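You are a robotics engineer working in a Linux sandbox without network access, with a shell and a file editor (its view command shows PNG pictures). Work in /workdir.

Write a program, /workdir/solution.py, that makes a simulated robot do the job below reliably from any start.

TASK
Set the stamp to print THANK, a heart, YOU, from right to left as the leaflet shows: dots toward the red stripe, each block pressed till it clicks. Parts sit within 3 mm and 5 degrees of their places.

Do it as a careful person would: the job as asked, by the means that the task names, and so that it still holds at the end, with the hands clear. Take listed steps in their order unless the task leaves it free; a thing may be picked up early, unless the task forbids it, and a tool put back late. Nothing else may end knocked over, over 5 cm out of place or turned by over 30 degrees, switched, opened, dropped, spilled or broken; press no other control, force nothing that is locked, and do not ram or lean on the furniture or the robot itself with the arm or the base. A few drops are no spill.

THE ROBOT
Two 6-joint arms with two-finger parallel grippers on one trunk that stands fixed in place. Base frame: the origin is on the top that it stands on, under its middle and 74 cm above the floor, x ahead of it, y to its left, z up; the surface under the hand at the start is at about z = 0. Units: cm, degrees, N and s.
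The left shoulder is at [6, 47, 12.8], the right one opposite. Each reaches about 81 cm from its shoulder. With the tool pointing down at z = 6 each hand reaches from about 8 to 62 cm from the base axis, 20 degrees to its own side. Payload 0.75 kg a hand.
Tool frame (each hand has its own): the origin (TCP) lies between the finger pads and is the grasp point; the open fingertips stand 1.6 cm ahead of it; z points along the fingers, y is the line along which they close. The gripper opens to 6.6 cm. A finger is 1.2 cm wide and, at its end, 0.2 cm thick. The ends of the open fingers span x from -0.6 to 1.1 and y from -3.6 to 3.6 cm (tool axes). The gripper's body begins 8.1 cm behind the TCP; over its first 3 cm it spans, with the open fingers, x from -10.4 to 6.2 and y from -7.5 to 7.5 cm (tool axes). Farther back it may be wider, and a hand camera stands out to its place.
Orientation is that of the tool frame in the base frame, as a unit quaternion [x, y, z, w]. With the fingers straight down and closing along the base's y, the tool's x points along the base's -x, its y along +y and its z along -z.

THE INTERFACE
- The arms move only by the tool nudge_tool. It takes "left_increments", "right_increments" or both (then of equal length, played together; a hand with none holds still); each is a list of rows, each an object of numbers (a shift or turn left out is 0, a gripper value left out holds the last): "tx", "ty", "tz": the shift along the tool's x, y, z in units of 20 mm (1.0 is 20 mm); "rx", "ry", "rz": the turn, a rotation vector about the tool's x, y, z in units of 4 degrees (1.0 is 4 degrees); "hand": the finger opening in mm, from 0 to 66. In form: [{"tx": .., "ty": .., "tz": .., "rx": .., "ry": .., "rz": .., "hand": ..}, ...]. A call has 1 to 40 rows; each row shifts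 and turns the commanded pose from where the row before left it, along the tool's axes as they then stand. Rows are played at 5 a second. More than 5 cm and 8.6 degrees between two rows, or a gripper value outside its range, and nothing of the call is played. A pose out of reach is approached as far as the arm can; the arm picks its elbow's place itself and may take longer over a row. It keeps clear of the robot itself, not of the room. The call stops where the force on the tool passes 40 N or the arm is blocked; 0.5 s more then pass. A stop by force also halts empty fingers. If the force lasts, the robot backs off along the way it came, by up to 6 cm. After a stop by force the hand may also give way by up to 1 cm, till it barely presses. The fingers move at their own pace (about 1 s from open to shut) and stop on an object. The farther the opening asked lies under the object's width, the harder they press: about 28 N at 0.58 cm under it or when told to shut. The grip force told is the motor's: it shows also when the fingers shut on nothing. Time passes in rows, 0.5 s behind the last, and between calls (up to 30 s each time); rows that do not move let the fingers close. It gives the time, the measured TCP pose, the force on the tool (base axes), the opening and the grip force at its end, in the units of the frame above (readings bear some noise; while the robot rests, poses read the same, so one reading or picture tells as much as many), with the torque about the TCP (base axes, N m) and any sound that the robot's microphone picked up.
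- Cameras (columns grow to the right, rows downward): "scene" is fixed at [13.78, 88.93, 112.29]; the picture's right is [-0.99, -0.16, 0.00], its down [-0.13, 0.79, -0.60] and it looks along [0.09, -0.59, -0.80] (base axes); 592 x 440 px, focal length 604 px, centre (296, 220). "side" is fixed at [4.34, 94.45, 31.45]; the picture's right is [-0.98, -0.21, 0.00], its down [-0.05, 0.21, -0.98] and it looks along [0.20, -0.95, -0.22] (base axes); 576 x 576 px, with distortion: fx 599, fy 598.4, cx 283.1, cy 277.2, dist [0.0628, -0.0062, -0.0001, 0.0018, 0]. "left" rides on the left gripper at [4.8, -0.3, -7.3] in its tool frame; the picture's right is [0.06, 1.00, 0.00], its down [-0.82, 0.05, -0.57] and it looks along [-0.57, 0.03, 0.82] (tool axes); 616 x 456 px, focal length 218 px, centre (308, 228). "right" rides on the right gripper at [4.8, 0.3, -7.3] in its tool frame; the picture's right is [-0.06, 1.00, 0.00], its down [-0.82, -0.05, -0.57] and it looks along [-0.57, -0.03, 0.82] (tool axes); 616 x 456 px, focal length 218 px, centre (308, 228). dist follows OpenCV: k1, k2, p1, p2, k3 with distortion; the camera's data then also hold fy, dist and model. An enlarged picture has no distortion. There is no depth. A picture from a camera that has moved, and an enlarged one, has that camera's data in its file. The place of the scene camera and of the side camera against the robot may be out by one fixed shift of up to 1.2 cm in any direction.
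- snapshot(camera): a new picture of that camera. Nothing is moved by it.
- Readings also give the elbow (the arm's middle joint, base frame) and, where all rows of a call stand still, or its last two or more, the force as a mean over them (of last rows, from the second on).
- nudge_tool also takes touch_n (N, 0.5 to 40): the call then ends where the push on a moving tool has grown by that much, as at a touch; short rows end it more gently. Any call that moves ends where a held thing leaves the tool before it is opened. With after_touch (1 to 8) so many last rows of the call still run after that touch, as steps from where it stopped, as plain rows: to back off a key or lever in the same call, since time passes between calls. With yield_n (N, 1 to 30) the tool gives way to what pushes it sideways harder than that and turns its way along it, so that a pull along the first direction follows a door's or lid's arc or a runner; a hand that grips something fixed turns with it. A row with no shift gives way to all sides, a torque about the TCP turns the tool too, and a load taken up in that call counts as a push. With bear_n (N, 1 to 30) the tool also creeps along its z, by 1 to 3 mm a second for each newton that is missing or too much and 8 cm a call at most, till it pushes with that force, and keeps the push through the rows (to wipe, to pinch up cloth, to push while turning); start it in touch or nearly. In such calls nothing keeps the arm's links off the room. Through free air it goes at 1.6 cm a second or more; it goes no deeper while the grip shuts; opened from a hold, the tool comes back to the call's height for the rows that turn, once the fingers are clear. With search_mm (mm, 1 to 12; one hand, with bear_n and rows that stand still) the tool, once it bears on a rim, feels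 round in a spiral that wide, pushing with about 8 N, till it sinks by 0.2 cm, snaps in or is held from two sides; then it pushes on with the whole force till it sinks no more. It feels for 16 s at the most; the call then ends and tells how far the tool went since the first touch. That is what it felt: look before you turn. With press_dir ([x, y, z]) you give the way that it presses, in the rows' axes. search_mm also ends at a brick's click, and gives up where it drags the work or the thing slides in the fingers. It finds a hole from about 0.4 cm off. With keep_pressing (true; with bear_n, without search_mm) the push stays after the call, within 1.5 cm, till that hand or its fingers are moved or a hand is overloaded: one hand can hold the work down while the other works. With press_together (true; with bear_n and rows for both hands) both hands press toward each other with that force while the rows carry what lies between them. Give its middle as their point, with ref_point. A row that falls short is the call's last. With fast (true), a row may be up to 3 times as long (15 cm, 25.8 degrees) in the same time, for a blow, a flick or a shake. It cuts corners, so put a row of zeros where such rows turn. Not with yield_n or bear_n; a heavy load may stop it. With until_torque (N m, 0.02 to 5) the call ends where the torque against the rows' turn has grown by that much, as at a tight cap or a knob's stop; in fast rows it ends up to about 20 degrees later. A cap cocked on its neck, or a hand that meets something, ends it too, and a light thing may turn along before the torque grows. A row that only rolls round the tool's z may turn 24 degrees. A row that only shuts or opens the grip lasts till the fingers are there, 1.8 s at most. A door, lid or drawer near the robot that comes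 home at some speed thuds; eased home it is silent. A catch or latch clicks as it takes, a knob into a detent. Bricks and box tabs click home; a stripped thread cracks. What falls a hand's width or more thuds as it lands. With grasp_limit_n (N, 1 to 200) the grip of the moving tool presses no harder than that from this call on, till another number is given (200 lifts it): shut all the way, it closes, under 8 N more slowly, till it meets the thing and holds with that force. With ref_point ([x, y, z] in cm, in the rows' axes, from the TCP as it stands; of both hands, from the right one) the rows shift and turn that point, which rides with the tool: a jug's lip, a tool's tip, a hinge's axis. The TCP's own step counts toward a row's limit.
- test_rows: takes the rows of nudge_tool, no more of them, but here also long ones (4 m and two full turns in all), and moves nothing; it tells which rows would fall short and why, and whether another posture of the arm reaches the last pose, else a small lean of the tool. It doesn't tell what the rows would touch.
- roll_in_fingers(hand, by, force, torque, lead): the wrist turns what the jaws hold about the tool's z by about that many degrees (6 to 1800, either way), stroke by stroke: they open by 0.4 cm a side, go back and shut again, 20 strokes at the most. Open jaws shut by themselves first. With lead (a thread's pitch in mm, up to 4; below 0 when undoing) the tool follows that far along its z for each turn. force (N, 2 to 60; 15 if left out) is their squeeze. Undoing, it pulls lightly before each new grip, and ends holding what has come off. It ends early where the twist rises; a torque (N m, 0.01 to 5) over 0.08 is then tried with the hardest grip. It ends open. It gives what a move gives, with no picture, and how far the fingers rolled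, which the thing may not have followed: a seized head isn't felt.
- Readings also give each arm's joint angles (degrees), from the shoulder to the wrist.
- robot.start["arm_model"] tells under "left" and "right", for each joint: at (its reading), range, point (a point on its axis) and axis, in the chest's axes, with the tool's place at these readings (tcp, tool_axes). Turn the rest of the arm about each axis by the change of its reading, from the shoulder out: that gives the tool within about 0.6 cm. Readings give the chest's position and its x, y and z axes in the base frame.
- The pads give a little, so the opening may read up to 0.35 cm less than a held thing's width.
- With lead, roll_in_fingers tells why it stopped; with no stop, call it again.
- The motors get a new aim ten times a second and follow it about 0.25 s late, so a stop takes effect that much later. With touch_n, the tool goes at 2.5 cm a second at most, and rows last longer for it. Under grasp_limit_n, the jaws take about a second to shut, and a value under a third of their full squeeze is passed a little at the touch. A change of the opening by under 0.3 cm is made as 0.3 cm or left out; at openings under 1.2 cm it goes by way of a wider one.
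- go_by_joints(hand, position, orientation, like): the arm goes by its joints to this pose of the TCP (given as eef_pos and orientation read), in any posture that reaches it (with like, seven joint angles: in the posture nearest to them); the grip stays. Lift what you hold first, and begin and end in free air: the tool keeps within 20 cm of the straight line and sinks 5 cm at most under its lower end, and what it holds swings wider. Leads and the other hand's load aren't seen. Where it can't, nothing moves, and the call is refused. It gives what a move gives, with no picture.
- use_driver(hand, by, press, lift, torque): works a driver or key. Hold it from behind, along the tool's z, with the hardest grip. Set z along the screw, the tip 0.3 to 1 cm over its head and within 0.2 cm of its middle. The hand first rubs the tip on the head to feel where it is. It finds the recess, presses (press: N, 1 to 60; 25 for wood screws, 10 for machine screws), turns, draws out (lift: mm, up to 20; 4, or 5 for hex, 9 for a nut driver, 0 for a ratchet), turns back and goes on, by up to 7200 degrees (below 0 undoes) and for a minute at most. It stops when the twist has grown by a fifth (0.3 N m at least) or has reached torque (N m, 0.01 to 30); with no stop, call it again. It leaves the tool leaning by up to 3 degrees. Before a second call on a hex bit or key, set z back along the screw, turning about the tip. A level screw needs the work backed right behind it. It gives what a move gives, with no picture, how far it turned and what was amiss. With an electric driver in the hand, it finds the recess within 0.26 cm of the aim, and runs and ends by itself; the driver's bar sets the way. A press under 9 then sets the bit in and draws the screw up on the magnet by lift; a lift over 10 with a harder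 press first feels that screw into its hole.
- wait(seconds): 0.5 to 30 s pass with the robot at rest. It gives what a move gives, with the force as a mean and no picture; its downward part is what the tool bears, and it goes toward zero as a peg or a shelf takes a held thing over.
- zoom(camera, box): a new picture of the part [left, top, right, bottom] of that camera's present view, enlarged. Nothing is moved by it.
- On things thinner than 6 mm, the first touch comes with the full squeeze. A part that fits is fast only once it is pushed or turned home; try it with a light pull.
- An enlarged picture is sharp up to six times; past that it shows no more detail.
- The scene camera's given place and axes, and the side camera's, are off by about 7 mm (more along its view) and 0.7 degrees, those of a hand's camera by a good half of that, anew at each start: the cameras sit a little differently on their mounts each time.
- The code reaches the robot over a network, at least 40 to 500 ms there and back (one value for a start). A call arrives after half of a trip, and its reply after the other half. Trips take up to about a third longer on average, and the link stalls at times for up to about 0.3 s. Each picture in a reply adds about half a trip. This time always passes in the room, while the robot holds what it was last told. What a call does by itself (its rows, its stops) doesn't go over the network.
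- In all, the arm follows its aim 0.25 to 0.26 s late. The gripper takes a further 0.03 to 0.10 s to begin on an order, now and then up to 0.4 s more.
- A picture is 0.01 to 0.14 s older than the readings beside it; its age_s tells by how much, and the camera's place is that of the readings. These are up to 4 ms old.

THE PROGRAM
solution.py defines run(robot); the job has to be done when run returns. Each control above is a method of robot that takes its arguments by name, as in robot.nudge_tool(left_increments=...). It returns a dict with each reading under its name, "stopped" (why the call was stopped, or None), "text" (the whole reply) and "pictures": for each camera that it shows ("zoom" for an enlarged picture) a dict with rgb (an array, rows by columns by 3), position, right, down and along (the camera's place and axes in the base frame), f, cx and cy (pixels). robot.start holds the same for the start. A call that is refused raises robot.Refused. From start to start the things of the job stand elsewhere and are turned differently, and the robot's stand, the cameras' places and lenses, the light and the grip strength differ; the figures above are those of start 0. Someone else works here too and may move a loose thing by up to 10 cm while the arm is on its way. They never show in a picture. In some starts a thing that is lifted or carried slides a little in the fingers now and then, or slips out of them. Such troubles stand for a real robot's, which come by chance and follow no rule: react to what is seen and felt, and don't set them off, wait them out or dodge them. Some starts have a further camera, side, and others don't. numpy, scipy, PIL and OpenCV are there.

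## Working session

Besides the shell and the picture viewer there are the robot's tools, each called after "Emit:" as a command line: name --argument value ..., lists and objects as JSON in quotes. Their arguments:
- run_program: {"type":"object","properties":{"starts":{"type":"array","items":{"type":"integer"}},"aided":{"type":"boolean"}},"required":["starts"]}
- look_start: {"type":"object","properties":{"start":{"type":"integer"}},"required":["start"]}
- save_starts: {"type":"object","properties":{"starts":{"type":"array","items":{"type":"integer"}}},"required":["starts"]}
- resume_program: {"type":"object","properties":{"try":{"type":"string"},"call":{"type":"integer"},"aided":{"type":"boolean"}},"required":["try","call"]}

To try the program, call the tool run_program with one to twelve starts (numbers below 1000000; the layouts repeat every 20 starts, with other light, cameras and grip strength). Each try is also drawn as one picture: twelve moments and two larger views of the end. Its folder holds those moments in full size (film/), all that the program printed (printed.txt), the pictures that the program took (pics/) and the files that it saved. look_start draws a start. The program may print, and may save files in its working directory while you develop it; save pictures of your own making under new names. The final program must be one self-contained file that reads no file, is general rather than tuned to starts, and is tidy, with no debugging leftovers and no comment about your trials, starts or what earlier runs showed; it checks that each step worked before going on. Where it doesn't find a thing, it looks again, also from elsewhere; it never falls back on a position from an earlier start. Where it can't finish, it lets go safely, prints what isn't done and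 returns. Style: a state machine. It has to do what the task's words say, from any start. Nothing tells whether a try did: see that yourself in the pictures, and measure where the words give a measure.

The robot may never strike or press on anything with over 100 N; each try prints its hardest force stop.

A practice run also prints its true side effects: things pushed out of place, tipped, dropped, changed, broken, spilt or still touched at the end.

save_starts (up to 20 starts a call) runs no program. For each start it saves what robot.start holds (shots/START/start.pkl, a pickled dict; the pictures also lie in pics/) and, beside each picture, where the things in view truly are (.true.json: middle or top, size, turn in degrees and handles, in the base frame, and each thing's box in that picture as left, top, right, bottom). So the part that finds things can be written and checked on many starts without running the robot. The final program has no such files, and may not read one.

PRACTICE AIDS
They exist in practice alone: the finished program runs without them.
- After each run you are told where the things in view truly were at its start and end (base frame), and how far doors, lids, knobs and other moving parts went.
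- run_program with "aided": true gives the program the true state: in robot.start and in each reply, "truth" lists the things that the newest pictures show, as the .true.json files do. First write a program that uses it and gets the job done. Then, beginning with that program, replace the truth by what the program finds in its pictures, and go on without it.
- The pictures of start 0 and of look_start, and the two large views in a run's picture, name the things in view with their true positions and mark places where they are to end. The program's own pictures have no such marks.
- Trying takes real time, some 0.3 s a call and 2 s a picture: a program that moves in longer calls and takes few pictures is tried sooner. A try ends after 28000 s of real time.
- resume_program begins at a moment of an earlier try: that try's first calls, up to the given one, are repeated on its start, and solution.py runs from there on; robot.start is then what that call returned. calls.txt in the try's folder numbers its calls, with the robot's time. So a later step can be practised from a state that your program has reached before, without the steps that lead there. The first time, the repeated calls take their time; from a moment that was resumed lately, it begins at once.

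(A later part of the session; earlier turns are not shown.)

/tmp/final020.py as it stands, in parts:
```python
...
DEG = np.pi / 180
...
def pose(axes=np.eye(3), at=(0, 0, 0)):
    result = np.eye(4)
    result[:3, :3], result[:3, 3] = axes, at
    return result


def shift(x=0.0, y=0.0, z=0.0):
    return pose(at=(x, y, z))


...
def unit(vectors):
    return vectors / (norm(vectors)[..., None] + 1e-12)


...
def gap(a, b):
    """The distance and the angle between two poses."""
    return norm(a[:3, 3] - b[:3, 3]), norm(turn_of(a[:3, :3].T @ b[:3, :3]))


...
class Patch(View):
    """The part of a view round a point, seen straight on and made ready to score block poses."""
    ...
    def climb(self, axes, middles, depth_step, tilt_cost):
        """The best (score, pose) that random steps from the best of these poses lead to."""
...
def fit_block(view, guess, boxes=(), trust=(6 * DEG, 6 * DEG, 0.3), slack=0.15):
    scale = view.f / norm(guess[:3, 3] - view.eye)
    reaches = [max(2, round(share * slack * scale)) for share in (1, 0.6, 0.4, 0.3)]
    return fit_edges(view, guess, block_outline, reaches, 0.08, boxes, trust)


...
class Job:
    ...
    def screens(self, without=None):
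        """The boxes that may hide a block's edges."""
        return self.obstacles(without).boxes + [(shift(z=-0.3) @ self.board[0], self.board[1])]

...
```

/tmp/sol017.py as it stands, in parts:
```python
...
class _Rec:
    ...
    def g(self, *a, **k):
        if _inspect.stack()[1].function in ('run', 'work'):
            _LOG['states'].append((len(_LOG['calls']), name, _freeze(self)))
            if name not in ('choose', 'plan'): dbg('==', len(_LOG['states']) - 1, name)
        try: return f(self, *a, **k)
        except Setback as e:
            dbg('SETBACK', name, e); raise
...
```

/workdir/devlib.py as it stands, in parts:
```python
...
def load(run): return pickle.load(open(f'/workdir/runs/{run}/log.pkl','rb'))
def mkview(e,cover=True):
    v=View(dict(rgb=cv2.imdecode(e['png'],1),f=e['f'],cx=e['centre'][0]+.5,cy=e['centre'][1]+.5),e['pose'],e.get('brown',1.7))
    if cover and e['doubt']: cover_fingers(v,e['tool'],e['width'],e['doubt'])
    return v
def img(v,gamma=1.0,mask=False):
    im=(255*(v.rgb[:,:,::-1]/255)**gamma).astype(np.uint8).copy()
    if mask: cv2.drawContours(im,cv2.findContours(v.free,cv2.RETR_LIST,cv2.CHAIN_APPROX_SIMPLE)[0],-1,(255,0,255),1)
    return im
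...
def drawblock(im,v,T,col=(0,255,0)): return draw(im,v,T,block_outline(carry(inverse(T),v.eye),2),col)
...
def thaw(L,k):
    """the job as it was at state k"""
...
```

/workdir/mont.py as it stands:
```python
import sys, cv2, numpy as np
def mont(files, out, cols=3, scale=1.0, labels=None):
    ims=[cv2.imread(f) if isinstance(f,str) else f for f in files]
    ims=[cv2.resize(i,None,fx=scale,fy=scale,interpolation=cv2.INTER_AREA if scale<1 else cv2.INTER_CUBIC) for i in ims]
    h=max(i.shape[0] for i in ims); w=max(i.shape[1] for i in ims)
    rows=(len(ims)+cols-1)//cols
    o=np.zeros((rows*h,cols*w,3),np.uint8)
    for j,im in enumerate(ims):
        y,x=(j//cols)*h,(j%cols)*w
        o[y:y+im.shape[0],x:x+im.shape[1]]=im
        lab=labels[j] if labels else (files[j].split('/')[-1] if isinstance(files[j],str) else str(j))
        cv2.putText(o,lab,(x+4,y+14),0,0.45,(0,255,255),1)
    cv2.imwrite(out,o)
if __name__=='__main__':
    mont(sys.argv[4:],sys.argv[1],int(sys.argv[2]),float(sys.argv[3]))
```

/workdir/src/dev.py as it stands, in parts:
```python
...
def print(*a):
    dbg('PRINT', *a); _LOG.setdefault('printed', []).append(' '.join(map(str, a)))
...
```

```bash
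cd /workdir && sed -n 1460,1925p solution.py
```

```text
        """Takes the block's pose, and its letter if that shows, from a close picture. Tells whether it is there."""
        self.forget_twins(block)
        seats = [self.seat(index) for index in range(self.home, len(MESSAGE))]
        expected = [block.pose] + [shift(z=0.1) @ seat for seat in seats if gap(seat, block.pose)[0] < 2.5]
        frame = locate_block(view, block.at, self.floor, self.screens(block), expected)
        others = [block_box(other.pose) for other in self.blocks if other is not block and other.letter]
        if frame is None or overlaps(frame, self.set_boxes() + others):
            return False
        frame, reading = like(frame, block.pose), read_block(view, frame)
        if gap(frame, block.pose)[1] > 35 * DEG:
            block.letter, block.end_known = None, False
        block.pose = frame
        if reading is not None and (reading.letter or reading.pose[:3, 2] @ frame[:3, 2] < 0):
            block.pose, block.letter = reading.pose, reading.letter
        block.end_known |= reading is not None
        self.forget_twins(block)
        for other in self.blocks:
            if other is not block and other.letter and other.letter == block.letter:
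                other.letter, other.examined = None, False
        return True

    def examine(self):
        """Looks at a block from several sides till its letter is read; forgets it if it isn't there."""
        block, tried, hits, misses = self.block, [], 0, 0
        while len(tried) < 6 and misses < 2 + hits:
            view = self.look_closely(block, tried)
            if view is None:
                break
            if not self.update(block, view):
                misses += 1
            elif block.letter:
                misses = 0
                break
            else:
                hits += 1
        block.examined = True
        if misses > hits or not (hits or block.letter):
            self.blocks.remove(block)
            self.empty_spots.append(block.at)
            self.last_seen = block.at if block.letter else self.last_seen
        return self.choose

    # ------------------------------------------------------------ states: moving a block

    def pocket_cost(self, arm, held):
        """A cost for putting a block that is held so into the pocket that is due; infinite if it can't be done."""
        seat = self.seat(self.home)
        tool = seat @ inverse(held)
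        upright = -held[2, 2] > np.cos(13 * DEG) and abs(held[1, 1]) > 0.98
        if not (upright and 1.4 < held[2, 3] < 2.45 and abs(held[0, 3] - GRIP_X) < 0.4) \
                or norm((tool[:3, 3] - SHOULDERS[arm.side])[:2]) > 54:
            return np.inf
        hidden = tool[:3, 0] @ seat[:3, 0] > 0  # the blocks that are set would hide the pocket
        return hidden + 2 * max(ease(arm, tool), ease(arm, shift(z=4) @ tool))

    def pocket_grasps(self, frame):
        """The ways to take a standing block with which it can go straight into its pocket."""
        found = [grasp._replace(cost=grasp.cost + self.pocket_cost(arm, grasp.held)) for arm in self.arms
                 for grasp in grasps(arm, frame, self.obstacles(self.block), (0,), GRIP_DEPTHS[1], closings=(1,))]
        return [grasp for grasp in found if grasp.cost < np.inf]

    def leads_on(self, frame):
        """Whether a block put down in this pose could be taken a step further."""
        if stands(frame):
            return min((grasp.cost for grasp in self.pocket_grasps(frame)), default=np.inf) < 4
        obstacles = self.obstacles(self.block)
        return any(grasp.cost < 2.5 and grasp.held[2, 2] < 0 for arm in self.arms
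                   for grasp in grasps(arm, frame, obstacles, (45, -45), GRIP_DEPTHS[0], closings=(1,)))

    def place_for(self, grasp, stances, onward=True):
        """The best (cost, pose) in which to put the block down, or None."""
        obstacles, pocket = self.obstacles(self.block), self.seat(self.home)[:3, 3]
        spots, room = free_spots(self.board, obstacles)
        reaches = [norm((spots - SHOULDERS[arm.side])[:, :2]) for arm in (grasp.arm, self.nearest_arm(pocket))]
        costs = 3 * np.exp(-room / 2.5) + 0.01 * norm(spots - self.block.at) + self.chance.uniform(0, 0.2, len(spots))
        costs += sum(norm(spots - used[:3, 3]) < 4 for used in self.used_places)
        costs += sum(0.15 * np.maximum(np.abs(reach - 39) - 10, 0) for reach in reaches)
        places = resting_places(grasp, stances, spots[np.argsort(costs)[:25]], obstacles)
        return min(islice((place for place in places if not onward or self.leads_on(place[1])), 6),
                   key=lambda place: place[0], default=None)

    def ranked(self, options):
        """Grasps by their cost, shuffled the more the longer the block has given trouble."""
        spread = 0.1 + min(0.3 * self.setbacks + 0.02 * max(self.steps - 40, 0), 1.5)
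        return sorted(options, key=lambda grasp: grasp.cost + self.chance.uniform(0, spread))

    def plan(self):
        """Finds the next move of the block: into its pocket, else upright, else lying in a better place."""
        block, frame = self.block, self.block.pose
        due = block.letter == MESSAGE[self.home]
        if due and self.in_pocket(frame):
            return self.tamp
        if due and stands(frame) and tilt_of(frame) < 8 * DEG:
            for self.grasp in self.ranked(self.pocket_grasps(frame)):
                self.goal = None
                return self.pick
        options = [(UPRIGHT, LEVEL_LEANS)] if stands(frame) else [(UPRIGHT, TURNING_LEANS)] * block.end_known
        options += [(LYING, LEVEL_LEANS), (LYING, TURNING_LEANS), (ANY_STANCE, LEVEL_LEANS + TURNING_LEANS)]
        obstacles = self.obstacles(block)
        for depth, (stances, leans) in product(GRIP_DEPTHS, options):
            ways = self.ranked([grasp for arm in self.arms for grasp in grasps(arm, frame, obstacles, leans, depth)])
            places = ((grasp, self.place_for(grasp, stances, onward=stances is not ANY_STANCE)) for grasp in ways)
            moves = list(islice(((grasp, place) for grasp, place in places if place), 3))
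            if moves:
                self.grasp, (_, self.goal) = min(moves, key=lambda move: move[0].cost + move[1][0])
                return self.pick
        for arm in self.arms:
            arm.barred = []
        in_the_way = [other for other in self.blocks if other.letter in MESSAGE and 0 < norm(other.at - block.at) < 5]
        if due and in_the_way:
            self.block = min(in_the_way, key=lambda other: norm(other.at - block.at))
            return self.plan
        raise Setback("no way to take the block was found")

    def pick(self):
        """Closes in on the block by sight, takes it and lifts it."""
        def clear():
            floor, things = self.obstacles(block).room(arm.side, block.pose @ inverse(held), hand_balls(opening))
            return floor > -0.45 and things > 0.1

        block, (arm, held, span, opening, _) = self.block, self.grasp
        planned, letter = block.pose, block.letter
        self.use(arm)
        tool = planned @ inverse(held)
        if not self.go(tool @ shift(z=-APPROACH), tool):
            return self.plan
        block.examined = self.update(block, arm.look(block.at, 9))
        crowded = block.examined and self.note_blocks(arm.look(), block.at, least=0.55)
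        moved, turned = gap(block.pose, planned)
        if not block.examined or turned > 10 * DEG or not clear():
            arm.barred.append(tool)
            return self.choose
        if crowded or block.letter != letter or moved > 1:
            return self.choose
        tool = block.pose @ inverse(held)
        arm.follow(straight(arm.tool, tool @ shift(z=-2.4), 1.0), opening)
        frame = track_block(arm.look(block.at, 7), block.pose, self.screens(block))
        block.examined = frame is not None and gap(frame, block.pose)[0] < 0.8
        block.pose = frame if block.examined else block.pose
        if not block.examined or not clear():
            arm.follow([tool @ shift(z=-APPROACH)])
            return self.choose
        tool = block.pose @ inverse(held)
        if arm.creep(tool, 0.5) < 0.5:
            arm.grip(0)
        if not span - 0.5 < arm.width < span + 0.25:
            arm.barred.append(tool)
            arm.grip(opening)
            arm.follow(straight(arm.tool, tool @ shift(z=-APPROACH), 1.0))
            raise Setback("the fingers didn't close on the block")
        arm.held = inverse(arm.tool) @ block.pose
        arm.follow(straight(arm.tool, shift(z=LIFT) @ tool, 0.8))
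        return self.carry_on

    def check_hold(self):
        """Looks how the block sits in the fingers."""
        arm = self.arm
        view = arm.look(carry(arm.tool, arm.held[:3, 3]), 6)
        held = find_held(view, arm.tool, arm.held, self.set_boxes()) if arm.width > 1.4 else None
        if held is None:
            raise BadHold("the block isn't in the fingers as it should be")
        arm.held = held

    def fits_pocket(self):
        return self.block.letter == MESSAGE[self.home] and self.pocket_cost(self.arm, self.arm.held) < np.inf

    def fits_goal(self):
        arm, tool, obstacles = self.arm, self.goal @ inverse(self.arm.held), self.obstacles(self.block)
        floor, things = obstacles.room(arm.side, tool, hand_balls(self.grasp.span + 1.4))
        return floor > -0.15 and things > 0.2 and obstacles.things(self.goal[None, :3, 3])[0] > 2 and arm.reaches(tool)

    def carry_on(self):
        """Decides from how the block sits in the fingers where it goes."""
        self.check_hold()
        if self.goal is None and self.fits_pocket() and self.misses < MOST_MISSES:
            return self.line_up if self.misses == 1 else self.check_holder
        self.misses = 0
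        if self.goal is None or not self.fits_goal():
            grasp = self.grasp._replace(held=self.arm.held)
            ways = product((True, False), [UPRIGHT] * self.block.end_known + [LYING, ANY_STANCE])
            place = next(filter(None, (self.place_for(grasp, stances, onward) for onward, stances in ways)), None)
            if place is None:
                return self.let_go
            self.goal = place[1]
        return self.put_down

    def put_down(self):
        """Carries the block to its goal on the board and lets go of it."""
        arm, block = self.arm, self.block
        if not self.go(shift(z=LIFT) @ self.goal @ inverse(arm.held), self.goal @ inverse(arm.held)):
            self.goal = None
            return self.carry_on
        self.note_blocks(arm.look(), self.goal[:3, 3], 6, least=0.45)
        before = arm.held
        self.check_hold()
        if not self.fits_goal() or gap(arm.held, before)[0] > 0.8:
            return self.carry_on
        tool = self.goal @ inverse(arm.held)
        self.used_places.append(self.goal)
        arm.follow(straight(arm.tool, shift(z=1.0) @ tool, 0.8))
        if arm.creep(tool, 0.3) > 0.7:
            self.goal = None
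            raise Setback("the block met something on its way down")
        block.pose, arm.held = self.goal, None
        arm.grip(self.grasp.span + 1.4)
        arm.follow(straight(arm.tool, arm.tool @ shift(z=-APPROACH), 0.7))
        arm.grip(WIDE_OPEN)
        block.examined = self.update(block, arm.look(block.at, 9))
        return self.choose

    # ------------------------------------------------------------ states: setting a block

    def over_pocket(self, height):
        """The tool pose that holds the block's foot so high over the rim of its pocket."""
        middle = self.aside + (height + BLOCK[2]) * Z
        return pocket_pose(self.holder, self.home) @ shift(*middle) @ inverse(self.arm.held)

    def foot(self):
        """Where the held block's foot is, from the middle of its pocket's mouth."""
        return carry(inverse(pocket_pose(self.holder, self.home)) @ self.arm.tool @ self.arm.held, -BLOCK[2] * Z)

    def in_pocket(self, frame):
        distance, angle = gap(frame, shift(z=0.2) @ self.seat(self.home))
        return distance < 0.6 and angle < 10 * DEG

    def sight_holder(self):
        """Takes the holder's exact pose from close by; tells how far the pocket that is due has moved."""
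        view = self.arm.look()
        fit = fit_holder(view, level(self.holder), self.home, (12, 8, 5, 3, 2), trust=(0.5 * DEG, 1.5 * DEG, 0.5))
        if fit.share < 0.7 or fit.count < 60:
            raise HolderLost("the holder isn't where it was")
        moved = gap(pocket_pose(fit.pose, self.home), pocket_pose(self.holder, self.home))[0]
        self.holder = fit.pose
        return moved

    def view_holder(self):
        """The holder's pose from a look at all of it, ends included, so that no pocket is taken for its neighbour."""
        arm, pocket = self.arm, pocket_pose(self.holder, self.home)
        inward = unit(self.holder[:3, 3] - pocket[:3, 3]) * min(gap(self.holder, pocket)[0], 4)
        back = unit((SHOULDERS[arm.side] - pocket[:3, 3]) * (X + Y))
        options = []
        for short, height, yaw in product((0, 3, 6), (9.8, 12.3), (72, -72, 108, -108)):
            tool = shift(*inward + short * back) @ pocket @ pointing_down(height * Z, yaw * DEG)
            options.append((ease(arm, tool) + 0.15 * short + 0.2 * height, tool))
        tools = [tool for cost, tool in sorted(options, key=lambda option: option[0]) if cost < np.inf]
        for view in islice((arm.look() for tool in tools if self.go(tool)), 6):
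            fit = find_holder(view, self.home, self.holder)
            if fit is not None:
                return fit.pose
        raise HolderLost("the holder isn't where it was")

    def check_holder(self):
        """Makes sure that the holder is where it is thought to be."""
        seen = level(self.view_holder())
        distance, angle = gap(seen, level(self.holder))
        if distance > 0.6 or angle > 2 * DEG:
            self.holder = seen
        return self.line_up if self.fits_pocket() else self.carry_on

    def line_up(self):
        """Brings the block over its pocket, clear of its neighbour's top."""
        if not self.go(self.over_pocket(3.6), self.over_pocket(-POCKET_DEPTH)):
            self.misses += 2
            raise Setback("there is no clear way to the pocket")
        moved, before = self.sight_holder(), self.arm.held
        self.check_hold()
        if not self.fits_pocket():
            return self.carry_on
        return self.line_up if moved + gap(self.arm.held, before)[0] > 1 else self.enter

    def enter(self):
        """Lowers the block into its pocket in short steps, each corrected by the one before."""
        arm = self.arm
        arm.clicked = False
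        arm.follow([self.over_pocket(3.2)])
        arm.follow([self.over_pocket(2.8)])
        free = arm.force[2]
        for height in np.arange(2.45, -0.4, -0.35):
            arm.follow([self.over_pocket(height)], learn=0.45 * (height > 0.1))
            if height > 0.1 and arm.force[2] > free + 6:
                break
            if abs(height - 1.05) < 0.01:
                moved, before = self.sight_holder(), arm.held
                self.check_hold()
                if moved > 0.3 or gap(arm.held, before)[0] > 0.25:
                    break
        else:
            for depth in (0.55, 0.65):
                if self.foot()[2] > -0.25:
                    arm.follow([self.over_pocket(-depth)], learn=0)
            if self.foot()[2] <= -0.25:
                return self.press
        self.misses += 1
        if self.foot()[2] < 0.4:
            self.aside = (self.chance.normal(0, 0.02, 3) - 0.05 * unit(self.foot() * (X + Y))) * (X + Y)
        arm.relax()
        arm.rise(3.6 - self.foot()[2])
        return self.carry_on

    def push(self, touching, depths, hardest):
        """Pushes straight down from this tool pose, step by step, till a click or too much force."""
        arm, aside = self.arm, np.zeros(3)
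        with suppress(Setback):  # a stop by force ends the push, too
            for depth in depths:
                arm.follow([shift(*aside - depth * Z) @ touching], learn=0)
                aside -= 0.5 * (arm.tool - touching)[:3, 3] * (X + Y)
                over_rim = carry(inverse(self.holder) @ arm.tool, FINGERTIP * Z)[2]
                if arm.clicked or norm(arm.force) > hardest or over_rim < 0.2:
                    break
        arm.relax()

    def press(self):
        """Pushes the block home till it clicks, and lets go of it."""
        arm = self.arm
        self.push(self.over_pocket(0), np.arange(0.85, 4, 0.25), 29)
        self.block.pose, arm.held = self.seat(self.home), None
        arm.grip(self.grasp.span + 1.4)
        arm.rise(APPROACH + 0.5)
        arm.grip(WIDE_OPEN)
        self.misses = 0
        return self.inspect

    def inspect(self):
        """Looks whether the block is home; one that stands in its pocket but hasn't clicked is pressed again."""
        arm, block = self.arm, self.block
        if not arm.clicked:
            self.holder = self.view_holder()
            if not self.shows_letter(arm.look(block.at + Z, 7), self.home):
                raise Setback("the block isn't in its pocket")
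            if self.misses < 3:
                return self.tamp
            self.faults.append(f"no click was heard from the {block.letter} block")
        self.home += 1
        taken = self.set_boxes()
        self.blocks = [other for other in self.blocks if other is not block and not overlaps(other.pose, taken)]
        self.block = self.last_seen = self.trouble = None
        self.used_places, self.aside = [], np.zeros(3)
        self.steps = self.setbacks = self.searches = self.misses = 0
        for arm in self.arms:
            arm.barred = []
        return self.choose

    def tamp(self):
        """Presses on the block in its pocket with the shut fingertips."""
        def tips_at(height):
            return self.seat(self.home) @ shift(z=BLOCK[2] + RELIEF + height) @ hand

        self.misses += 1
        hands = [pose(turn(np.pi * axis)) @ shift(-0.35, 0, -FINGERTIP) for axis in (X, Y)]
        above = self.seat(self.home) @ shift(z=3)
        arm, hand = min(product(self.arms, hands), key=lambda way: ease(way[0], above @ way[1]))
        self.use(arm)
        if not self.go(tips_at(4)):
            raise Setback("there is no clear way to the pocket")
        if self.sight_holder() > 1:
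            return self.tamp
        arm.grip(0)
        arm.clicked = False
        for height in np.arange(3.4, 0.5, -0.4):
            arm.follow([tips_at(height)], learn=0.5)
        self.push(tips_at(0), np.arange(-0.2, 3.5, 0.25), 33)
        arm.rise(3)
        arm.grip(WIDE_OPEN)
        return self.inspect

    # ------------------------------------------------------------ states: setbacks and the end

    def recover(self):
        """Frees the hand after a setback, and goes on from what it holds."""
        arm, block = self.arm, self.block
        if arm is None or self.board is None:
            return self.prepare
        arm.relax()
        if arm.held is not None and arm.width < 1.4:
            self.lose_block()
        if min(self.obstacles(block if arm.held is not None else None).room(arm.side, arm.tool, arm.balls())) < 2.5:
            arm.rise(3.5)
        if arm.held is None:
            if block is not None:
                block.examined = False
            return self.choose
        if isinstance(self.trouble, HolderLost):
            self.misses = MOST_MISSES
        return self.let_go if isinstance(self.trouble, BadHold) and self.setbacks % 2 == 0 else self.carry_on

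    def lose_block(self):
        """Notes that the block has left the fingers, and is somewhere under them."""
        at = carry(self.arm.tool, self.arm.held[:3, 3])
        at[2] = self.floor(at[None])[0] + BLOCK[1]
        self.blocks.remove(self.block)
        self.block, self.last_seen, self.arm.held, self.searches = Block(shift(*at)), at, None, 0
        self.blocks.append(self.block)

    def let_go(self):
        """Lowers a block that can't be placed exactly over a free spot, and opens the fingers."""
        arm, obstacles = self.arm, self.obstacles(self.block)
        spots, room = free_spots(self.board, obstacles)
        reach = norm((spots - SHOULDERS[arm.side])[:, :2])
        for spot in spots[np.argsort(6 * np.exp(-room / 4) + 0.1 * np.abs(reach - 38))[:10]]:
            toward = spot - SHOULDERS[arm.side]
            tool = pointing_down(spot + (FINGERTIP + 2.3) * Z, bearing_of(toward) + np.pi)
            if self.go(shift(z=LIFT) @ tool):
                arm.follow(straight(arm.tool, tool, 0.5))
                self.lose_block()
                arm.grip(WIDE_OPEN)
                arm.rise(APPROACH)
                return self.choose
        raise Setback("there is no free spot for the block")

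    def finish(self):
        """Reads the finished line from above, parks the arms, and tells what is amiss."""
        unseen = set(range(self.home))
        for yaw, middle in product((0, 180, 90, -90), (7, 4, 1)):
            group, seat = unseen & {middle - 1, middle, middle + 1}, self.seat(middle)
            tool = seat @ pointing_down(8 * Z, yaw * DEG) @ shift(x=-2.5)
            arm = min(self.arms, key=lambda arm: ease(arm, tool) - 0.5 * (arm is self.arm))
            if group and arm.reaches(tool):
                self.use(arm)
                fit = find_holder(arm.look(), self.home, self.holder) if self.go(tool) else None
                if fit is not None:
                    self.holder, view = fit.pose, arm.look(seat[:3, 3] + Z, 9)
                    unseen -= {index for index in group if self.shows_letter(view, index)}
        self.faults += [f"the {MESSAGE[index]} block couldn't be made out in its pocket" for index in sorted(unseen)]
        self.park(self.arm)
        return None

    def shows_letter(self, view, index):
        """Whether the right letter stands in this pocket, the right way round."""
        seat = self.seat(index)
        others = [box for other, box in enumerate(self.set_boxes()) if other != index]
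        frame = fit_block(view, seat, others + [holder_box(self.holder)], trust=(1 * DEG, 1 * DEG, 0.15)).pose
        reading = read_block(view, frame)
        distance, angle = gap(frame if reading is None else reading.pose, seat)
        return reading is not None and reading.letter == MESSAGE[index] and distance < 0.3 and angle < 5 * DEG

    def give_up(self):
        """Puts down what is held and takes the hand clear."""
        try:
            if self.arm is not None and self.arm.held is not None:
                self.let_go()
            if self.arm is not None:
                self.park(self.arm)
        except self.mishaps as mishap:
            self.faults.append(str(mishap))
        return None

    def work(self, state):
        """Runs the states, from this one on, and tells how the job has ended."""
        while state is not None:
            self.steps += 1
            try:
                state = state() if self.steps < MOST_STEPS and self.setbacks < MOST_SETBACKS else self.give_up()
            except self.mishaps as mishap:
                self.trouble, state = mishap, self.recover
                self.setbacks += 1
        if self.home < len(MESSAGE):
            reason = self.trouble or "it took too many steps"
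            self.faults.append(f"not set: {', '.join(MESSAGE[self.home:])} ({reason})")
        print("Not done: " + "; ".join(self.faults) if self.faults else "All nine blocks are set and have clicked.")


def run(robot):
    job = Job(robot)
    job.work(job.prepare)
```

```bash
cd /workdir && cat lg.sh summ.sh inject.py; cat src/dev.py; ls runs | tail -30; cat t36.py
```

```text
#!/bin/bash
# lg.sh run from to
grep -v -E '^\[[0-9]+ [0-9]+s\]        ?(step|press|tamp|held fit|creep)' runs/$1/dev.txt | sed -n "${2:-1},${3:-\$}p" | sed -E 's/ +/ /g' | cut -c1-${W:-170}
#!/bin/bash
for d in runs/$1_start*; do echo "--- $d $(grep -c '\] pick ' $d/dev.txt) picks $(tail -1 $d/dev.txt | cut -c1-100)"; grep -E 'SETBACK|MISS|<|REFUSED|Trace|no way|tamp|let_go|== [0-9]+ search' $d/dev.txt | grep -v -E "heard: snap|None \['stops so far[^']*'\]$|< test_rows" | sed -E 's/^\[[^]]*\] *//; s/MISS.*/MISS/; s/== [0-9]+/==/' | cut -c1-${W:-150} | sort | uniq -c; done

# ---- dev only: faults put in on purpose, to test the recovery
_F = dict(done=set())
def _once(key):
    if key in _F['done']: return False
    _F['done'].add(key); dbg('INJECT', key); return True
def _drop(arm):
    w = arm.width
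    arm.grip(w + 1.0); arm.grip(0)
_put, _line, _push, _chk, _enter = Job.put_down, Job.line_up, Job.push, Job.check_holder, Job.enter
def _put2(self):
    if self.home in (0, 4) and _once(('drop after lift', self.home)): _drop(self.arm)
    return _put(self)
def _chk2(self):
    if self.home == 2 and _once('holder belief off'):
        self.holder = shift(2.5, 4.4) @ self.holder @ pose(turn(12 * DEG * Z))
    if self.home == 7 and _once('holder belief one pocket off'):
        self.holder = self.holder @ shift(x=PITCH)
    return _chk(self)
def _line2(self):
    if self.home == 3 and _once('drop beside the holder'): _drop(self.arm)
    return _line(self)
def _enter2(self):
    if self.home in (1, 6) and _once(('drop over the pocket', self.home)): _drop(self.arm)
    return _enter(self)
def _push2(self, touching, depths, hardest):
    if self.home == 5 and _once('weak press'): depths = depths[:1]
    return _push(self, touching, depths, hardest)
for _n, _f in dict(put_down=_put2, line_up=_line2, push=_push2, check_holder=_chk2, enter=_enter2).items():
    _f.__name__ = _n; setattr(Job, _n, _f)


# ================================================================ DEV ONLY
import pickle as _pickle, time as _time, traceback as _tb, builtins as _bi, inspect as _inspect, base64 as _b64
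np.set_printoptions(precision=2, suppress=True, linewidth=200)
_LOG = dict(calls=[], views=[], states=[])
_txt = open('dev.txt', 'w', buffering=1)
def dbg(*a):
    _bi.print(f"[{len(_LOG['calls'])} {_LOG.get('clock', 0):.0f}s]", *[round(float(x), 2) if isinstance(x, (float, np.floating)) else x for x in a], file=_txt)
def print(*a):
    dbg('PRINT', *a); _LOG.setdefault('printed', []).append(' '.join(map(str, a)))
class _Rec:
    def __init__(s, r): s._r = r; s.start = r.start; s.Refused = r.Refused; _LOG['truth'] = {}; s._truth(r.start)
    def _truth(s, r):
        for t in r.get('truth') or []: _LOG['truth'][t['name']] = t
    def __getattr__(s, n):
        def f(**k):
            try: r = getattr(s._r, n)(**k)
            except s.Refused as e:
                dbg('REFUSED', n, e); raise
            s._truth(r); _LOG['clock'] = r.get('clock', _LOG.get('clock', 0))
            _LOG['calls'].append((n, k, {a: b for a, b in r.items() if a not in ('pictures', 'truth')}))
            if n not in ('snapshot', 'zoom'):
                extra = [l for l in r['text'].split('\n') if not l.startswith(('left_', 'right_', 'chest', 'clock', 'right joints', 'left joints', 'truth'))]
                if (r['stopped'] or extra) and not (n == 'test_rows' and 'short' not in r['text']): dbg('  <', n, r['stopped'], str(extra)[:400])
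            return r
        return f
def truth(name):
    for k, t in _LOG['truth'].items():
        if k.startswith(name) or k.startswith('letter ' + name.lower() + ' '): return t
_look = Arm.look
def _look2(self, *a, **k):
    v = _look(self, *a, **k); v.n = len(_LOG['views'])
    _LOG['views'].append(dict(n=v.n, call=len(_LOG['calls']), side=self.side, png=cv2.imencode('.jpg', v.rgb.astype(np.uint8), [1, 98, cv2.IMWRITE_JPEG_SAMPLING_FACTOR, cv2.IMWRITE_JPEG_SAMPLING_FACTOR_444])[1], pose=v.pose.copy(), f=v.f, centre=v.centre, tool=self.tool, width=self.width,
        doubt=self.mount_doubt, brown=self.brown, held=self.held, motors=self.motors, mount=self.mount, by=_inspect.stack()[1].function, truth=dict(_LOG['truth']), tag=_LOG.get('tag'), state=len(_LOG['states']) - 1))
    return v
Arm.look = _look2
def _freeze(job):
    ix = lambda x, L: next((i for i, y in enumerate(L) if y is x), None)
    d = {k: v for k, v in job.__dict__.items() if k not in ('robot', 'arms', 'arm', 'blocks', 'block', 'grasp', 'mishaps')}
    d['trouble'] = job.trouble and (type(job.trouble).__name__, str(job.trouble))
    return _pickle.dumps(dict(d=d, arms=[{k: v for k, v in a.__dict__.items() if k not in ('robot', 'lens')} for a in job.arms], lens=[(a.lens.f, a.lens.centre, a.lens.size) for a in job.arms], arm=ix(job.arm, job.arms),
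        blocks=[b.__dict__ for b in job.blocks], block=ix(job.block, job.blocks), grasp=job.grasp and (ix(job.grasp.arm, job.arms),) + tuple(job.grasp[1:])))
def _thaw(blob, robot):
    s = _pickle.loads(blob); job = Job.__new__(Job); job.__dict__.update(s['d']); job.robot = robot; job.mishaps = (Setback, robot.Refused, ValueError, cv2.error); job.arms = []; job.blocks = []
    job.trouble = job.trouble and globals().get(job.trouble[0], Setback)(job.trouble[1])
    for d, (f, c, size) in zip(s['arms'], s['lens']):
        a = Arm.__new__(Arm); a.__dict__.update(d); a.robot = robot; job.arms.append(a)
        a.lens = View(dict(rgb=np.zeros((size[1], size[0], 3)), f=f, cx=c[0] + .5, cy=c[1] + .5), a.mount)
    for d in s['blocks']:
        b = Block(None); b.__dict__.update(d); job.blocks.append(b)
    job.arm = None if s['arm'] is None else job.arms[s['arm']]; job.block = None if s['block'] is None else job.blocks[s['block']]
    job.grasp = s['grasp'] and Grasp(job.arms[s['grasp'][0]], *s['grasp'][1:])
    return job
def _wrap_state(name):
    f = getattr(Job, name)
    def g(self, *a, **k):
        if _inspect.stack()[1].function in ('run', 'work'):
            _LOG['states'].append((len(_LOG['calls']), name, _freeze(self)))
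            if name not in ('choose', 'plan'): dbg('==', len(_LOG['states']) - 1, name)
        try: return f(self, *a, **k)
        except Setback as e:
            dbg('SETBACK', name, e); raise
        except (ValueError, cv2.error):
            dbg('SETBACK NUMERIC', name, _tb.format_exc()); raise
    g.__name__ = name; setattr(Job, name, g)
for _n in ('prepare seek_holder calibrate survey choose examine plan pick put_down search check_holder carry_on press inspect tamp recover let_go finish give_up line_up enter').split():
    if hasattr(Job, _n): _wrap_state(_n)
_run = run
def run(robot):
    t = _time.time(); c = _time.process_time()
    try:
        if 'RESUME' in globals():
            def work():
                job = _thaw(_b64.b64decode(RESUME[1]), _Rec(robot)); state = getattr(job, RESUME[0])
                if hasattr(job, 'work'): return job.work(state)
                while state is not None: state = state()
            work()
        else: _run(_Rec(robot))
    except Exception:
        dbg(_tb.format_exc()); _bi.print('CRASH', _tb.format_exc()[-300:])
    _pickle.dump(_LOG, open('log.pkl', 'wb'))
    _bi.print(f"real {_time.time() - t:.0f} cpu {_time.process_time() - c:.0f} views {len(_LOG['views'])}", ' | '.join(_LOG.get('printed', []))[-500:])
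017_start67
017_start68
017_start69
017_start70
017_start71
018_start72
018_start73
018_start74
018_start75
018_start76
018_start77
018_start78
018_start79
018_start80
018_start81
018_start82
018_start83
019_start74
020_start84
020_start85
020_start86
020_start87
020_start88
020_start89
020_start90
020_start91
020_start92
020_start93
020_start94
020_start97
from devlib import *
L=load('020_start84'); ims=[];lab=[]
for n in (185,187,220,253,193,194):
    e=L['views'][n]; v=mkview(e); job=thaw(L,e['state']+(1 if n!=253 else 0)); g=job.block.pose; im=img(v,.8,False); drawblock(im,v,g,(255,0,0))
    rng = np.random.default_rng(0)
    axes = Rotation.from_rotvec(rng.normal(size=(3000, 3)) * 7 * DEG).as_matrix() @ g[:3, :3]
    score, frame = Patch(v, g[:3, 3], 9).climb(axes, g[:3, 3] + rng.normal(size=(3000, 3)) * 0.3, 0.12, 0.0)
    fits=[fit_block(v,s,job.screens(job.block),slack=.12) for s in (g,frame)]
    print(n,round(score,2),[(round(f.share,2),f.count,np.round(gap(f.pose,g),2)) for f in fits])
    ims.append(im); lab.append(f"{e['n']} c{e['call']} {e['by']}")
mont(ims,'v/a.jpg',3,.8,lab)
```

```bash
cd /workdir && grep -n -B6 -A3 "near None" runs/020_start85/printed.txt | cut -c1-200 | head -120
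```

```text
(no output)
```

```bash
cd /workdir && grep -n -B8 -A4 "near None" runs/020_start85/dev.txt | grep -v -E '(step|press|tamp|held fit|creep)' | sed -E 's/ +/ /g' | cut -c1-170 | head -90; grep -c "near None" runs/018_*/dev.txt runs/020_*/dev.txt; cat devlib.py | head -70
```

```text
353-[500 718s] < nudge_tool None ['heard: snap']
355-[504 724s] == 99 inspect
356-[504 724s] SET N
357-[504 724s] == 102 pick
358-[504 724s] pick K left lean 38 2.4 4.4 2.8 goal [22.6 13.53 2.2 ]
359-[509 735s] view 126 K [15.13 28.09 1.1 ] [ 0.14 0.99 -0. ] tilt 0 K
360-[510 735s] approach True False 0.62 0.47 True
361:[512 737s] near None
362-[513 738s] == 104 examine
363-[516 742s] view 129 K [15.21 27.57 0.83] [ 0.14 0.99 -0. ] tilt 0 K
364-[516 742s] == 107 pick
365-[516 742s] pick K left lean 38 2.4 4.4 2.89 goal [22.6 13.53 2.2 ]
366-[517 742s] < test_rows None ["left hand would fall short: row 33 (row 33: the arm would meet the robot's body; short by 4.4 cm and 2.0 degrees; no clear posture reach
367-[517 742s] no way
368-[517 742s] == 109 pick
369-[517 742s] pick K left lean 38 2.4 4.4 2.74 goal [36.66 3.61 2.2 ]
370-[520 746s] view 130 K [15.14 28.06 1.1 ] [ 0.14 0.99 -0. ] tilt 0 K
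371-[521 746s] approach True False 0.56 0.06 True
372:[523 749s] near None
373-[524 750s] == 111 examine
374-[527 753s] view 133 K [15.19 27.58 0.85] [ 0.14 0.99 -0. ] tilt 0 K
375-[527 753s] == 114 pick
376-[527 753s] pick K left lean 38 2.4 4.4 2.73 goal [22.6 13.53 2.2 ]
377-[530 757s] view 134 K [15.12 28.07 1.11] [ 0.14 0.99 -0. ] tilt 0 K
378-[531 757s] approach True False 0.57 0.15 True
379:[533 759s] near None
380-[534 760s] == 116 examine
381-[537 764s] view 137 K [15.2 27.62 0.87] [ 0.15 0.99 -0. ] tilt 0 K
382-[537 764s] == 119 pick
383-[537 764s] pick K left lean 38 2.4 4.4 2.69 goal [22.6 13.53 2.2 ]
384-[540 768s] view 138 K [15.13 28.1 1.09] [ 0.14 0.99 -0. ] tilt 0 K
385-[541 768s] approach True False 0.53 0.31 True
386:[543 770s] near None
387-[544 772s] == 121 examine
388-[547 774s] view 141 K [15.19 27.56 0.81] [0.14 0.99 0. ] tilt 0 K
389-[547 774s] == 124 pick
390-[547 774s] pick K left lean 38 2.4 4.4 2.77 goal [22.6 13.53 2.2 ]
391-[550 778s] view 142 K [15.11 28. 1.07] [ 0.14 0.99 -0. ] tilt 0 K
392-[551 778s] approach True False 0.52 0.11 True
393:[553 781s] near None
394-[554 782s] == 126 examine
395-[557 785s] view 145 K [15.17 27.5 0.8 ] [ 0.13 0.99 -0. ] tilt 0 K
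396-[557 785s] == 129 pick
397-[557 785s] pick K left lean 38 2.4 4.4 2.81 goal [22.6 13.53 2.2 ]
runs/018_start72/dev.txt:0
runs/018_start73/dev.txt:0
runs/018_start74/dev.txt:0
runs/018_start75/dev.txt:0
runs/018_start76/dev.txt:0
runs/018_start77/dev.txt:0
runs/018_start78/dev.txt:0
runs/018_start79/dev.txt:0
runs/018_start80/dev.txt:0
runs/018_start81/dev.txt:0
runs/018_start82/dev.txt:0
runs/018_start83/dev.txt:1
runs/020_start84/dev.txt:2
runs/020_start85/dev.txt:5
runs/020_start86/dev.txt:0
runs/020_start87/dev.txt:0
runs/020_start88/dev.txt:0
runs/020_start89/dev.txt:0
runs/020_start90/dev.txt:0
runs/020_start91/dev.txt:0
runs/020_start92/dev.txt:0
runs/020_start93/dev.txt:0
runs/020_start94/dev.txt:0
runs/020_start97/dev.txt:0
import pickle, glob, numpy as np, cv2, sys
sys.path.insert(0,'/workdir')
from mont import mont
for _f in sorted(glob.glob('/workdir/src/[0-9]*.py')): exec(compile(open(_f).read(),_f,'exec'))
np.set_printoptions(precision=2,suppress=True,linewidth=200)
def dbg(*a): pass
def load(run): return pickle.load(open(f'/workdir/runs/{run}/log.pkl','rb'))
def mkview(e,cover=True):
    v=View(dict(rgb=cv2.imdecode(e['png'],1),f=e['f'],cx=e['centre'][0]+.5,cy=e['centre'][1]+.5),e['pose'],e.get('brown',1.7))
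    if cover and e['doubt']: cover_fingers(v,e['tool'],e['width'],e['doubt'])
    return v
def img(v,gamma=1.0,mask=False):
    im=(255*(v.rgb[:,:,::-1]/255)**gamma).astype(np.uint8).copy()
    if mask: cv2.drawContours(im,cv2.findContours(v.free,cv2.RETR_LIST,cv2.CHAIN_APPROX_SIMPLE)[0],-1,(255,0,255),1)
    return im
def draw(im,v,T,edges,col=(0,255,0)):
    for e in edges:
        p=np.clip(v.project(carry(T,[e.a,e.b])),-3e3,3e3)*16
        cv2.line(im,tuple(p[0].astype(int).tolist()),tuple(p[1].astype(int).tolist()),col,1,cv2.LINE_AA,4)
    return im
def load005(s):
    """run 005 with the poses put right"""
    L=load(f'005_start{s}'); H,S=pickle.load(open('/workdir/cal005.pkl','rb'))[s]; M=shift(.35,0,.1)
    off={}
    for side in SHOULDERS:
        def err(p):
            rows=[p/(5*DEG)]
            for sd,m,seen,cov,mount,n in S:
                if sd!=side: continue
                pr=inverse(tool_pose(side,m+p)@M@mount)@H
                rows.append(np.linalg.cholesky(np.linalg.inv(cov+np.diag(np.repeat([.15*DEG,.05],3)**2))).T@np.r_[turn_of(pr@inverse(seen)),pr[:3,3]-seen[:3,3]])
            return np.concatenate(rows)
        off[side]=least_squares(err,np.zeros(6),loss='soft_l1').x
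    for e in L['views']:
        e['tool']=tool_pose(e['side'],e['motors']+off[e['side']]); e['pose']=e['tool']@M@e['mount']
    L['holder']=H; L['board']=(H@shift(0,8.5,-2.6),np.array([36,16.5,.4]))
    return L
def drawblock(im,v,T,col=(0,255,0)): return draw(im,v,T,block_outline(carry(inverse(T),v.eye),2),col)
def floor_of(board): return lambda p: BOARD_TOP*(np.abs(carry(inverse(board[0]),p)[...,:2])<board[1][:2]).all(-1)
def crop(im,v,c,h=140):
    p=np.clip(v.project(c).astype(int),h,v.size-h); return im[p[1]-h:p[1]+h,p[0]-h:p[0]+h]
def thaw(L,k):
    """the job as it was at state k"""
    s=pickle.loads(L['states'][k][2]); job=Job.__new__(Job); job.__dict__.update(s['d']); job.arms=[]; job.blocks=[]
    for d in s['arms']: a=Arm.__new__(Arm); a.__dict__.update(d); job.arms.append(a)
    for d in s['blocks']: b=Block(None); b.__dict__.update(d); job.blocks.append(b)
    job.arm=None if s['arm'] is None else job.arms[s['arm']]; job.block=None if s['block'] is None else job.blocks[s['block']]
    job.grasp=s['grasp'] and Grasp(job.arms[s['grasp'][0]],*s['grasp'][1:])
    return job
```

```bash
cd /workdir && cat > t37.py <<'E'
from devlib import *
ims=[];lab=[]
for run,ns in (('020_start85',(126,128,129,132,136)),):
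  L=load(run)
  for n in ns:
    e=L['views'][n]; v=mkview(e); job=thaw(L,e['state']+1); g=job.block.pose; im=img(v,.8,False); drawblock(im,v,g,(255,0,0))
    rng = np.random.default_rng(0)
    axes = Rotation.from_rotvec(rng.normal(size=(3000, 3)) * 7 * DEG).as_matrix() @ g[:3, :3]
    score, frame = Patch(v, g[:3, 3], 9).climb(axes, g[:3, 3] + rng.normal(size=(3000, 3)) * 0.3, 0.12, 0.0)
    fits=[fit_block(v,s,job.screens(job.block),slack=.12) for s in (g,frame)]
    for f in fits: drawblock(im,v,f.pose,(0,255,0))
    print(n,e['by'],g[:3,3],round(score,2),[(round(f.share,2),f.count,np.round(gap(f.pose,g),2),f.pose[:3,3]) for f in fits])
    ims.append(im); lab.append(f"{e['n']} c{e['call']} {e['by']}")
    if n==128: ims.append(img(v,.8,False)); lab.append('raw')
mont(ims,'v/a.jpg',3,.8,lab)
E
python3 t37.py; sed -n 396,410p runs/020_start85/dev.txt | cut -c1-150
```

```text
126 pick [15.13 28.09  1.1 ] 0.58 [(np.float64(0.64), 113, array([0.02, 0.01]), array([15.13, 28.11,  1.11])), (np.float64(0.64), 113, array([0.08, 0.01]), array([15.12, 28.02,  1.06]))]
128 pick [15.13 28.09  1.1 ] 0.57 [(np.float64(0.57), 101, array([0.19, 0.02]), array([15.11, 28.28,  1.15])), (np.float64(0.57), 101, array([0.2 , 0.02]), array([15.11, 28.28,  1.15]))]
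129 look_closely [15.21 27.57  0.83] 0.53 [(np.float64(0.9), 202, array([0.04, 0.03]), array([15.19, 27.55,  0.8 ])), (np.float64(0.72), 127, array([0.39, 0.03]), array([15.33, 27.86,  1.07]))]
132 pick [15.14 28.06  1.1 ] 0.55 [(np.float64(0.56), 99, array([0.16, 0.02]), array([15.15, 27.94,  0.99])), (np.float64(0.58), 102, array([0.16, 0.02]), array([15.16, 28.23,  1.11]))]
136 pick [15.12 28.07  1.11] 0.56 [(np.float64(0.51), 90, array([0.05, 0.02]), array([15.12, 28.1 ,  1.07])), (np.float64(0.61), 107, array([0.2 , 0.03]), array([15.12, 28.27,  1.14]))]
[557 785s] == 129 pick
[557 785s] pick K left lean 38 2.4 4.4 2.81 goal [22.6  13.53  2.2 ]
[560 789s]    view 146 K [15.09 27.42  0.71] [0.14 0.99 0.  ] tilt 0 K
[561 789s]    approach True False 0.14 0.47 True
[563 791s]    near (array([0.05, 0.16, 0.13]), 1)
[564 792s]       creep [ 0.44  0.51 -0.62] [1.5 1.1 4.8]
[565 793s]       creep [-0.12 -0.18 -0.52] [3.  1.3 4.7]
[566 794s]       creep [-0.31  0.8  -0.26] [1.8 0.9 3.4]
[567 795s]       creep [-0.57  0.15 -0.39] [2.2 0.1 3.9]
[568 796s]    at [-0.04 -0.04  0.01] gripped 2.28
[569 798s] == 130 carry_on
[570 798s]       held fit 0.75 132 1.01
[570 798s]    held 149 [ 0.24 -0.    1.33] moved [-0.   -0.04 -0.06] [ 0.55 -1.01  0.06]
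[570 798s] == 131 put_down
[574 806s]       held fit 0.81 143 1.09
```

View /workdir/v/a.jpg

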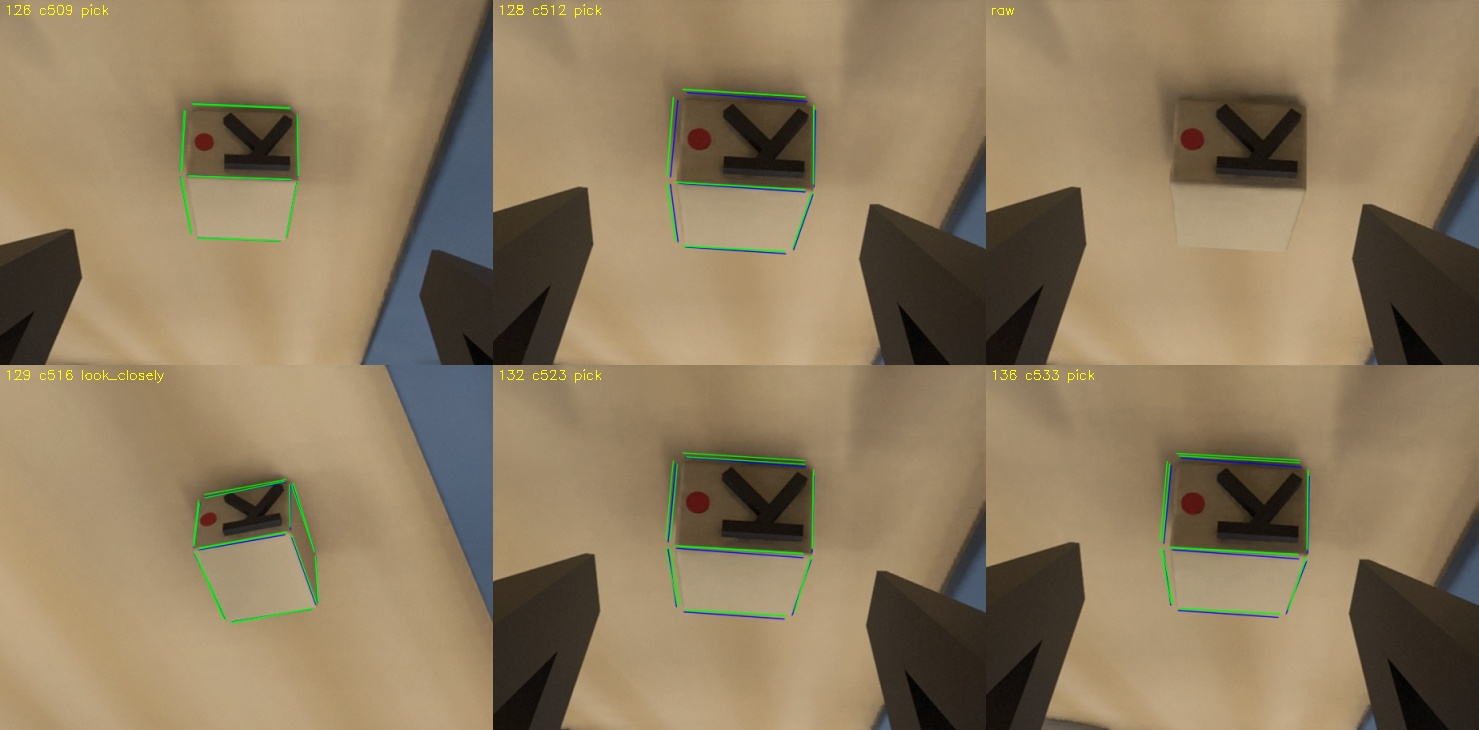

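```bash
cd /workdir && cat > t38.py <<'E'
from devlib import *
for run,ns in (('020_start85',(126,128,132,136)),('020_start84',(187,220))):
  L=load(run)
  for n in ns:
    e=L['views'][n]; v=mkview(e); job=thaw(L,e['state']+1); g=job.block.pose
    ray=unit(g[:3,3]-v.eye)
    print(run,n,e['by'],g[:3,3])
    for k in (-.4,0,.3,.6,.9):
        f=fit_block(v,shift(*k*ray)@g,job.screens(job.block),slack=.12)
        print('   ',k,round(f.share,2),f.count,f.pose[:3,3],round(gap(f.pose,g)[1]/DEG,1))
E
python3 t38.py; grep -n "track_block\|near\b" src/50_job.py | head
```

```text
020_start85 126 pick [15.13 28.09  1.1 ]
    -0.4 0.59 104 [15.13 28.24  1.18] 0.8
    0 0.64 113 [15.13 28.11  1.11] 0.5
    0.3 0.61 107 [15.12 27.84  0.96] 1.1
    0.6 0.78 137 [15.08 27.42  0.73] 2.4
    0.9 0.76 134 [15.09 27.38  0.71] 2.3
020_start85 128 pick [15.13 28.09  1.1 ]
    -0.4 0.56 99 [15.11 28.33  1.17] 1.1
    0 0.57 101 [15.11 28.28  1.15] 1.0
    0.3 0.62 109 [15.1  27.63  0.86] 1.3
    0.6 0.67 118 [15.13 27.51  0.82] 1.0
    0.9 0.68 119 [15.09 27.38  0.75] 1.8
020_start85 132 pick [15.14 28.06  1.1 ]
    -0.4 0.59 104 [15.13 28.3   1.14] 0.8
    0 0.56 99 [15.15 27.94  0.99] 1.0
    0.3 0.65 115 [15.15 27.53  0.8 ] 1.5
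    0.6 0.7 123 [15.15 27.51  0.81] 0.9
    0.9 0.63 111 [15.12 27.38  0.73] 1.8
020_start85 136 pick [15.12 28.07  1.11]
    -0.4 0.6 105 [15.12 28.3   1.15] 1.6
    0 0.51 90 [15.12 28.1   1.07] 1.3
    0.3 0.7 124 [15.13 27.58  0.85] 1.2
    0.6 0.69 121 [15.12 27.51  0.83] 0.9
    0.9 0.59 103 [15.1  27.41  0.77] 1.5
020_start84 187 pick [  8.34 -31.65   0.91]
    -0.4 0.66 104 [  8.49 -31.64   0.97] 1.0
    0 0.64 101 [  8.44 -31.64   0.94] 1.4
    0.3 0.64 105 [  8.4  -31.64   0.94] 0.8
    0.6 0.48 83 [  7.99 -31.64   0.65] 2.0
    0.9 0.43 75 [  7.64 -31.68   0.41] 5.8
020_start84 220 pick [  8.38 -31.67   0.9 ]
    -0.4 0.66 103 [  8.48 -31.63   0.95] 1.6
    0 0.61 96 [  8.44 -31.63   0.93] 1.8
    0.3 0.63 103 [  8.4  -31.64   0.93] 1.1
    0.6 0.39 68 [  8.03 -31.74   0.68] 2.4
    0.9 0.24 41 [  7.72 -31.77   0.36] 2.2
72:    def note_blocks(self, view, near=None, radius=9, least=0.0):
78:            wanted = box_distance(points, frame, half) < 22 if near is None else norm(points - near) < radius
91:        """Drops other entries that lie too near to be another block."""
397:        frame = track_block(arm.look(block.at, 7), block.pose, self.screens(block))
399:        dbg('   near', None if frame is None else ((frame - block.pose)[:3, 3], round(gap(frame, block.pose)[1] / DEG)))
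```

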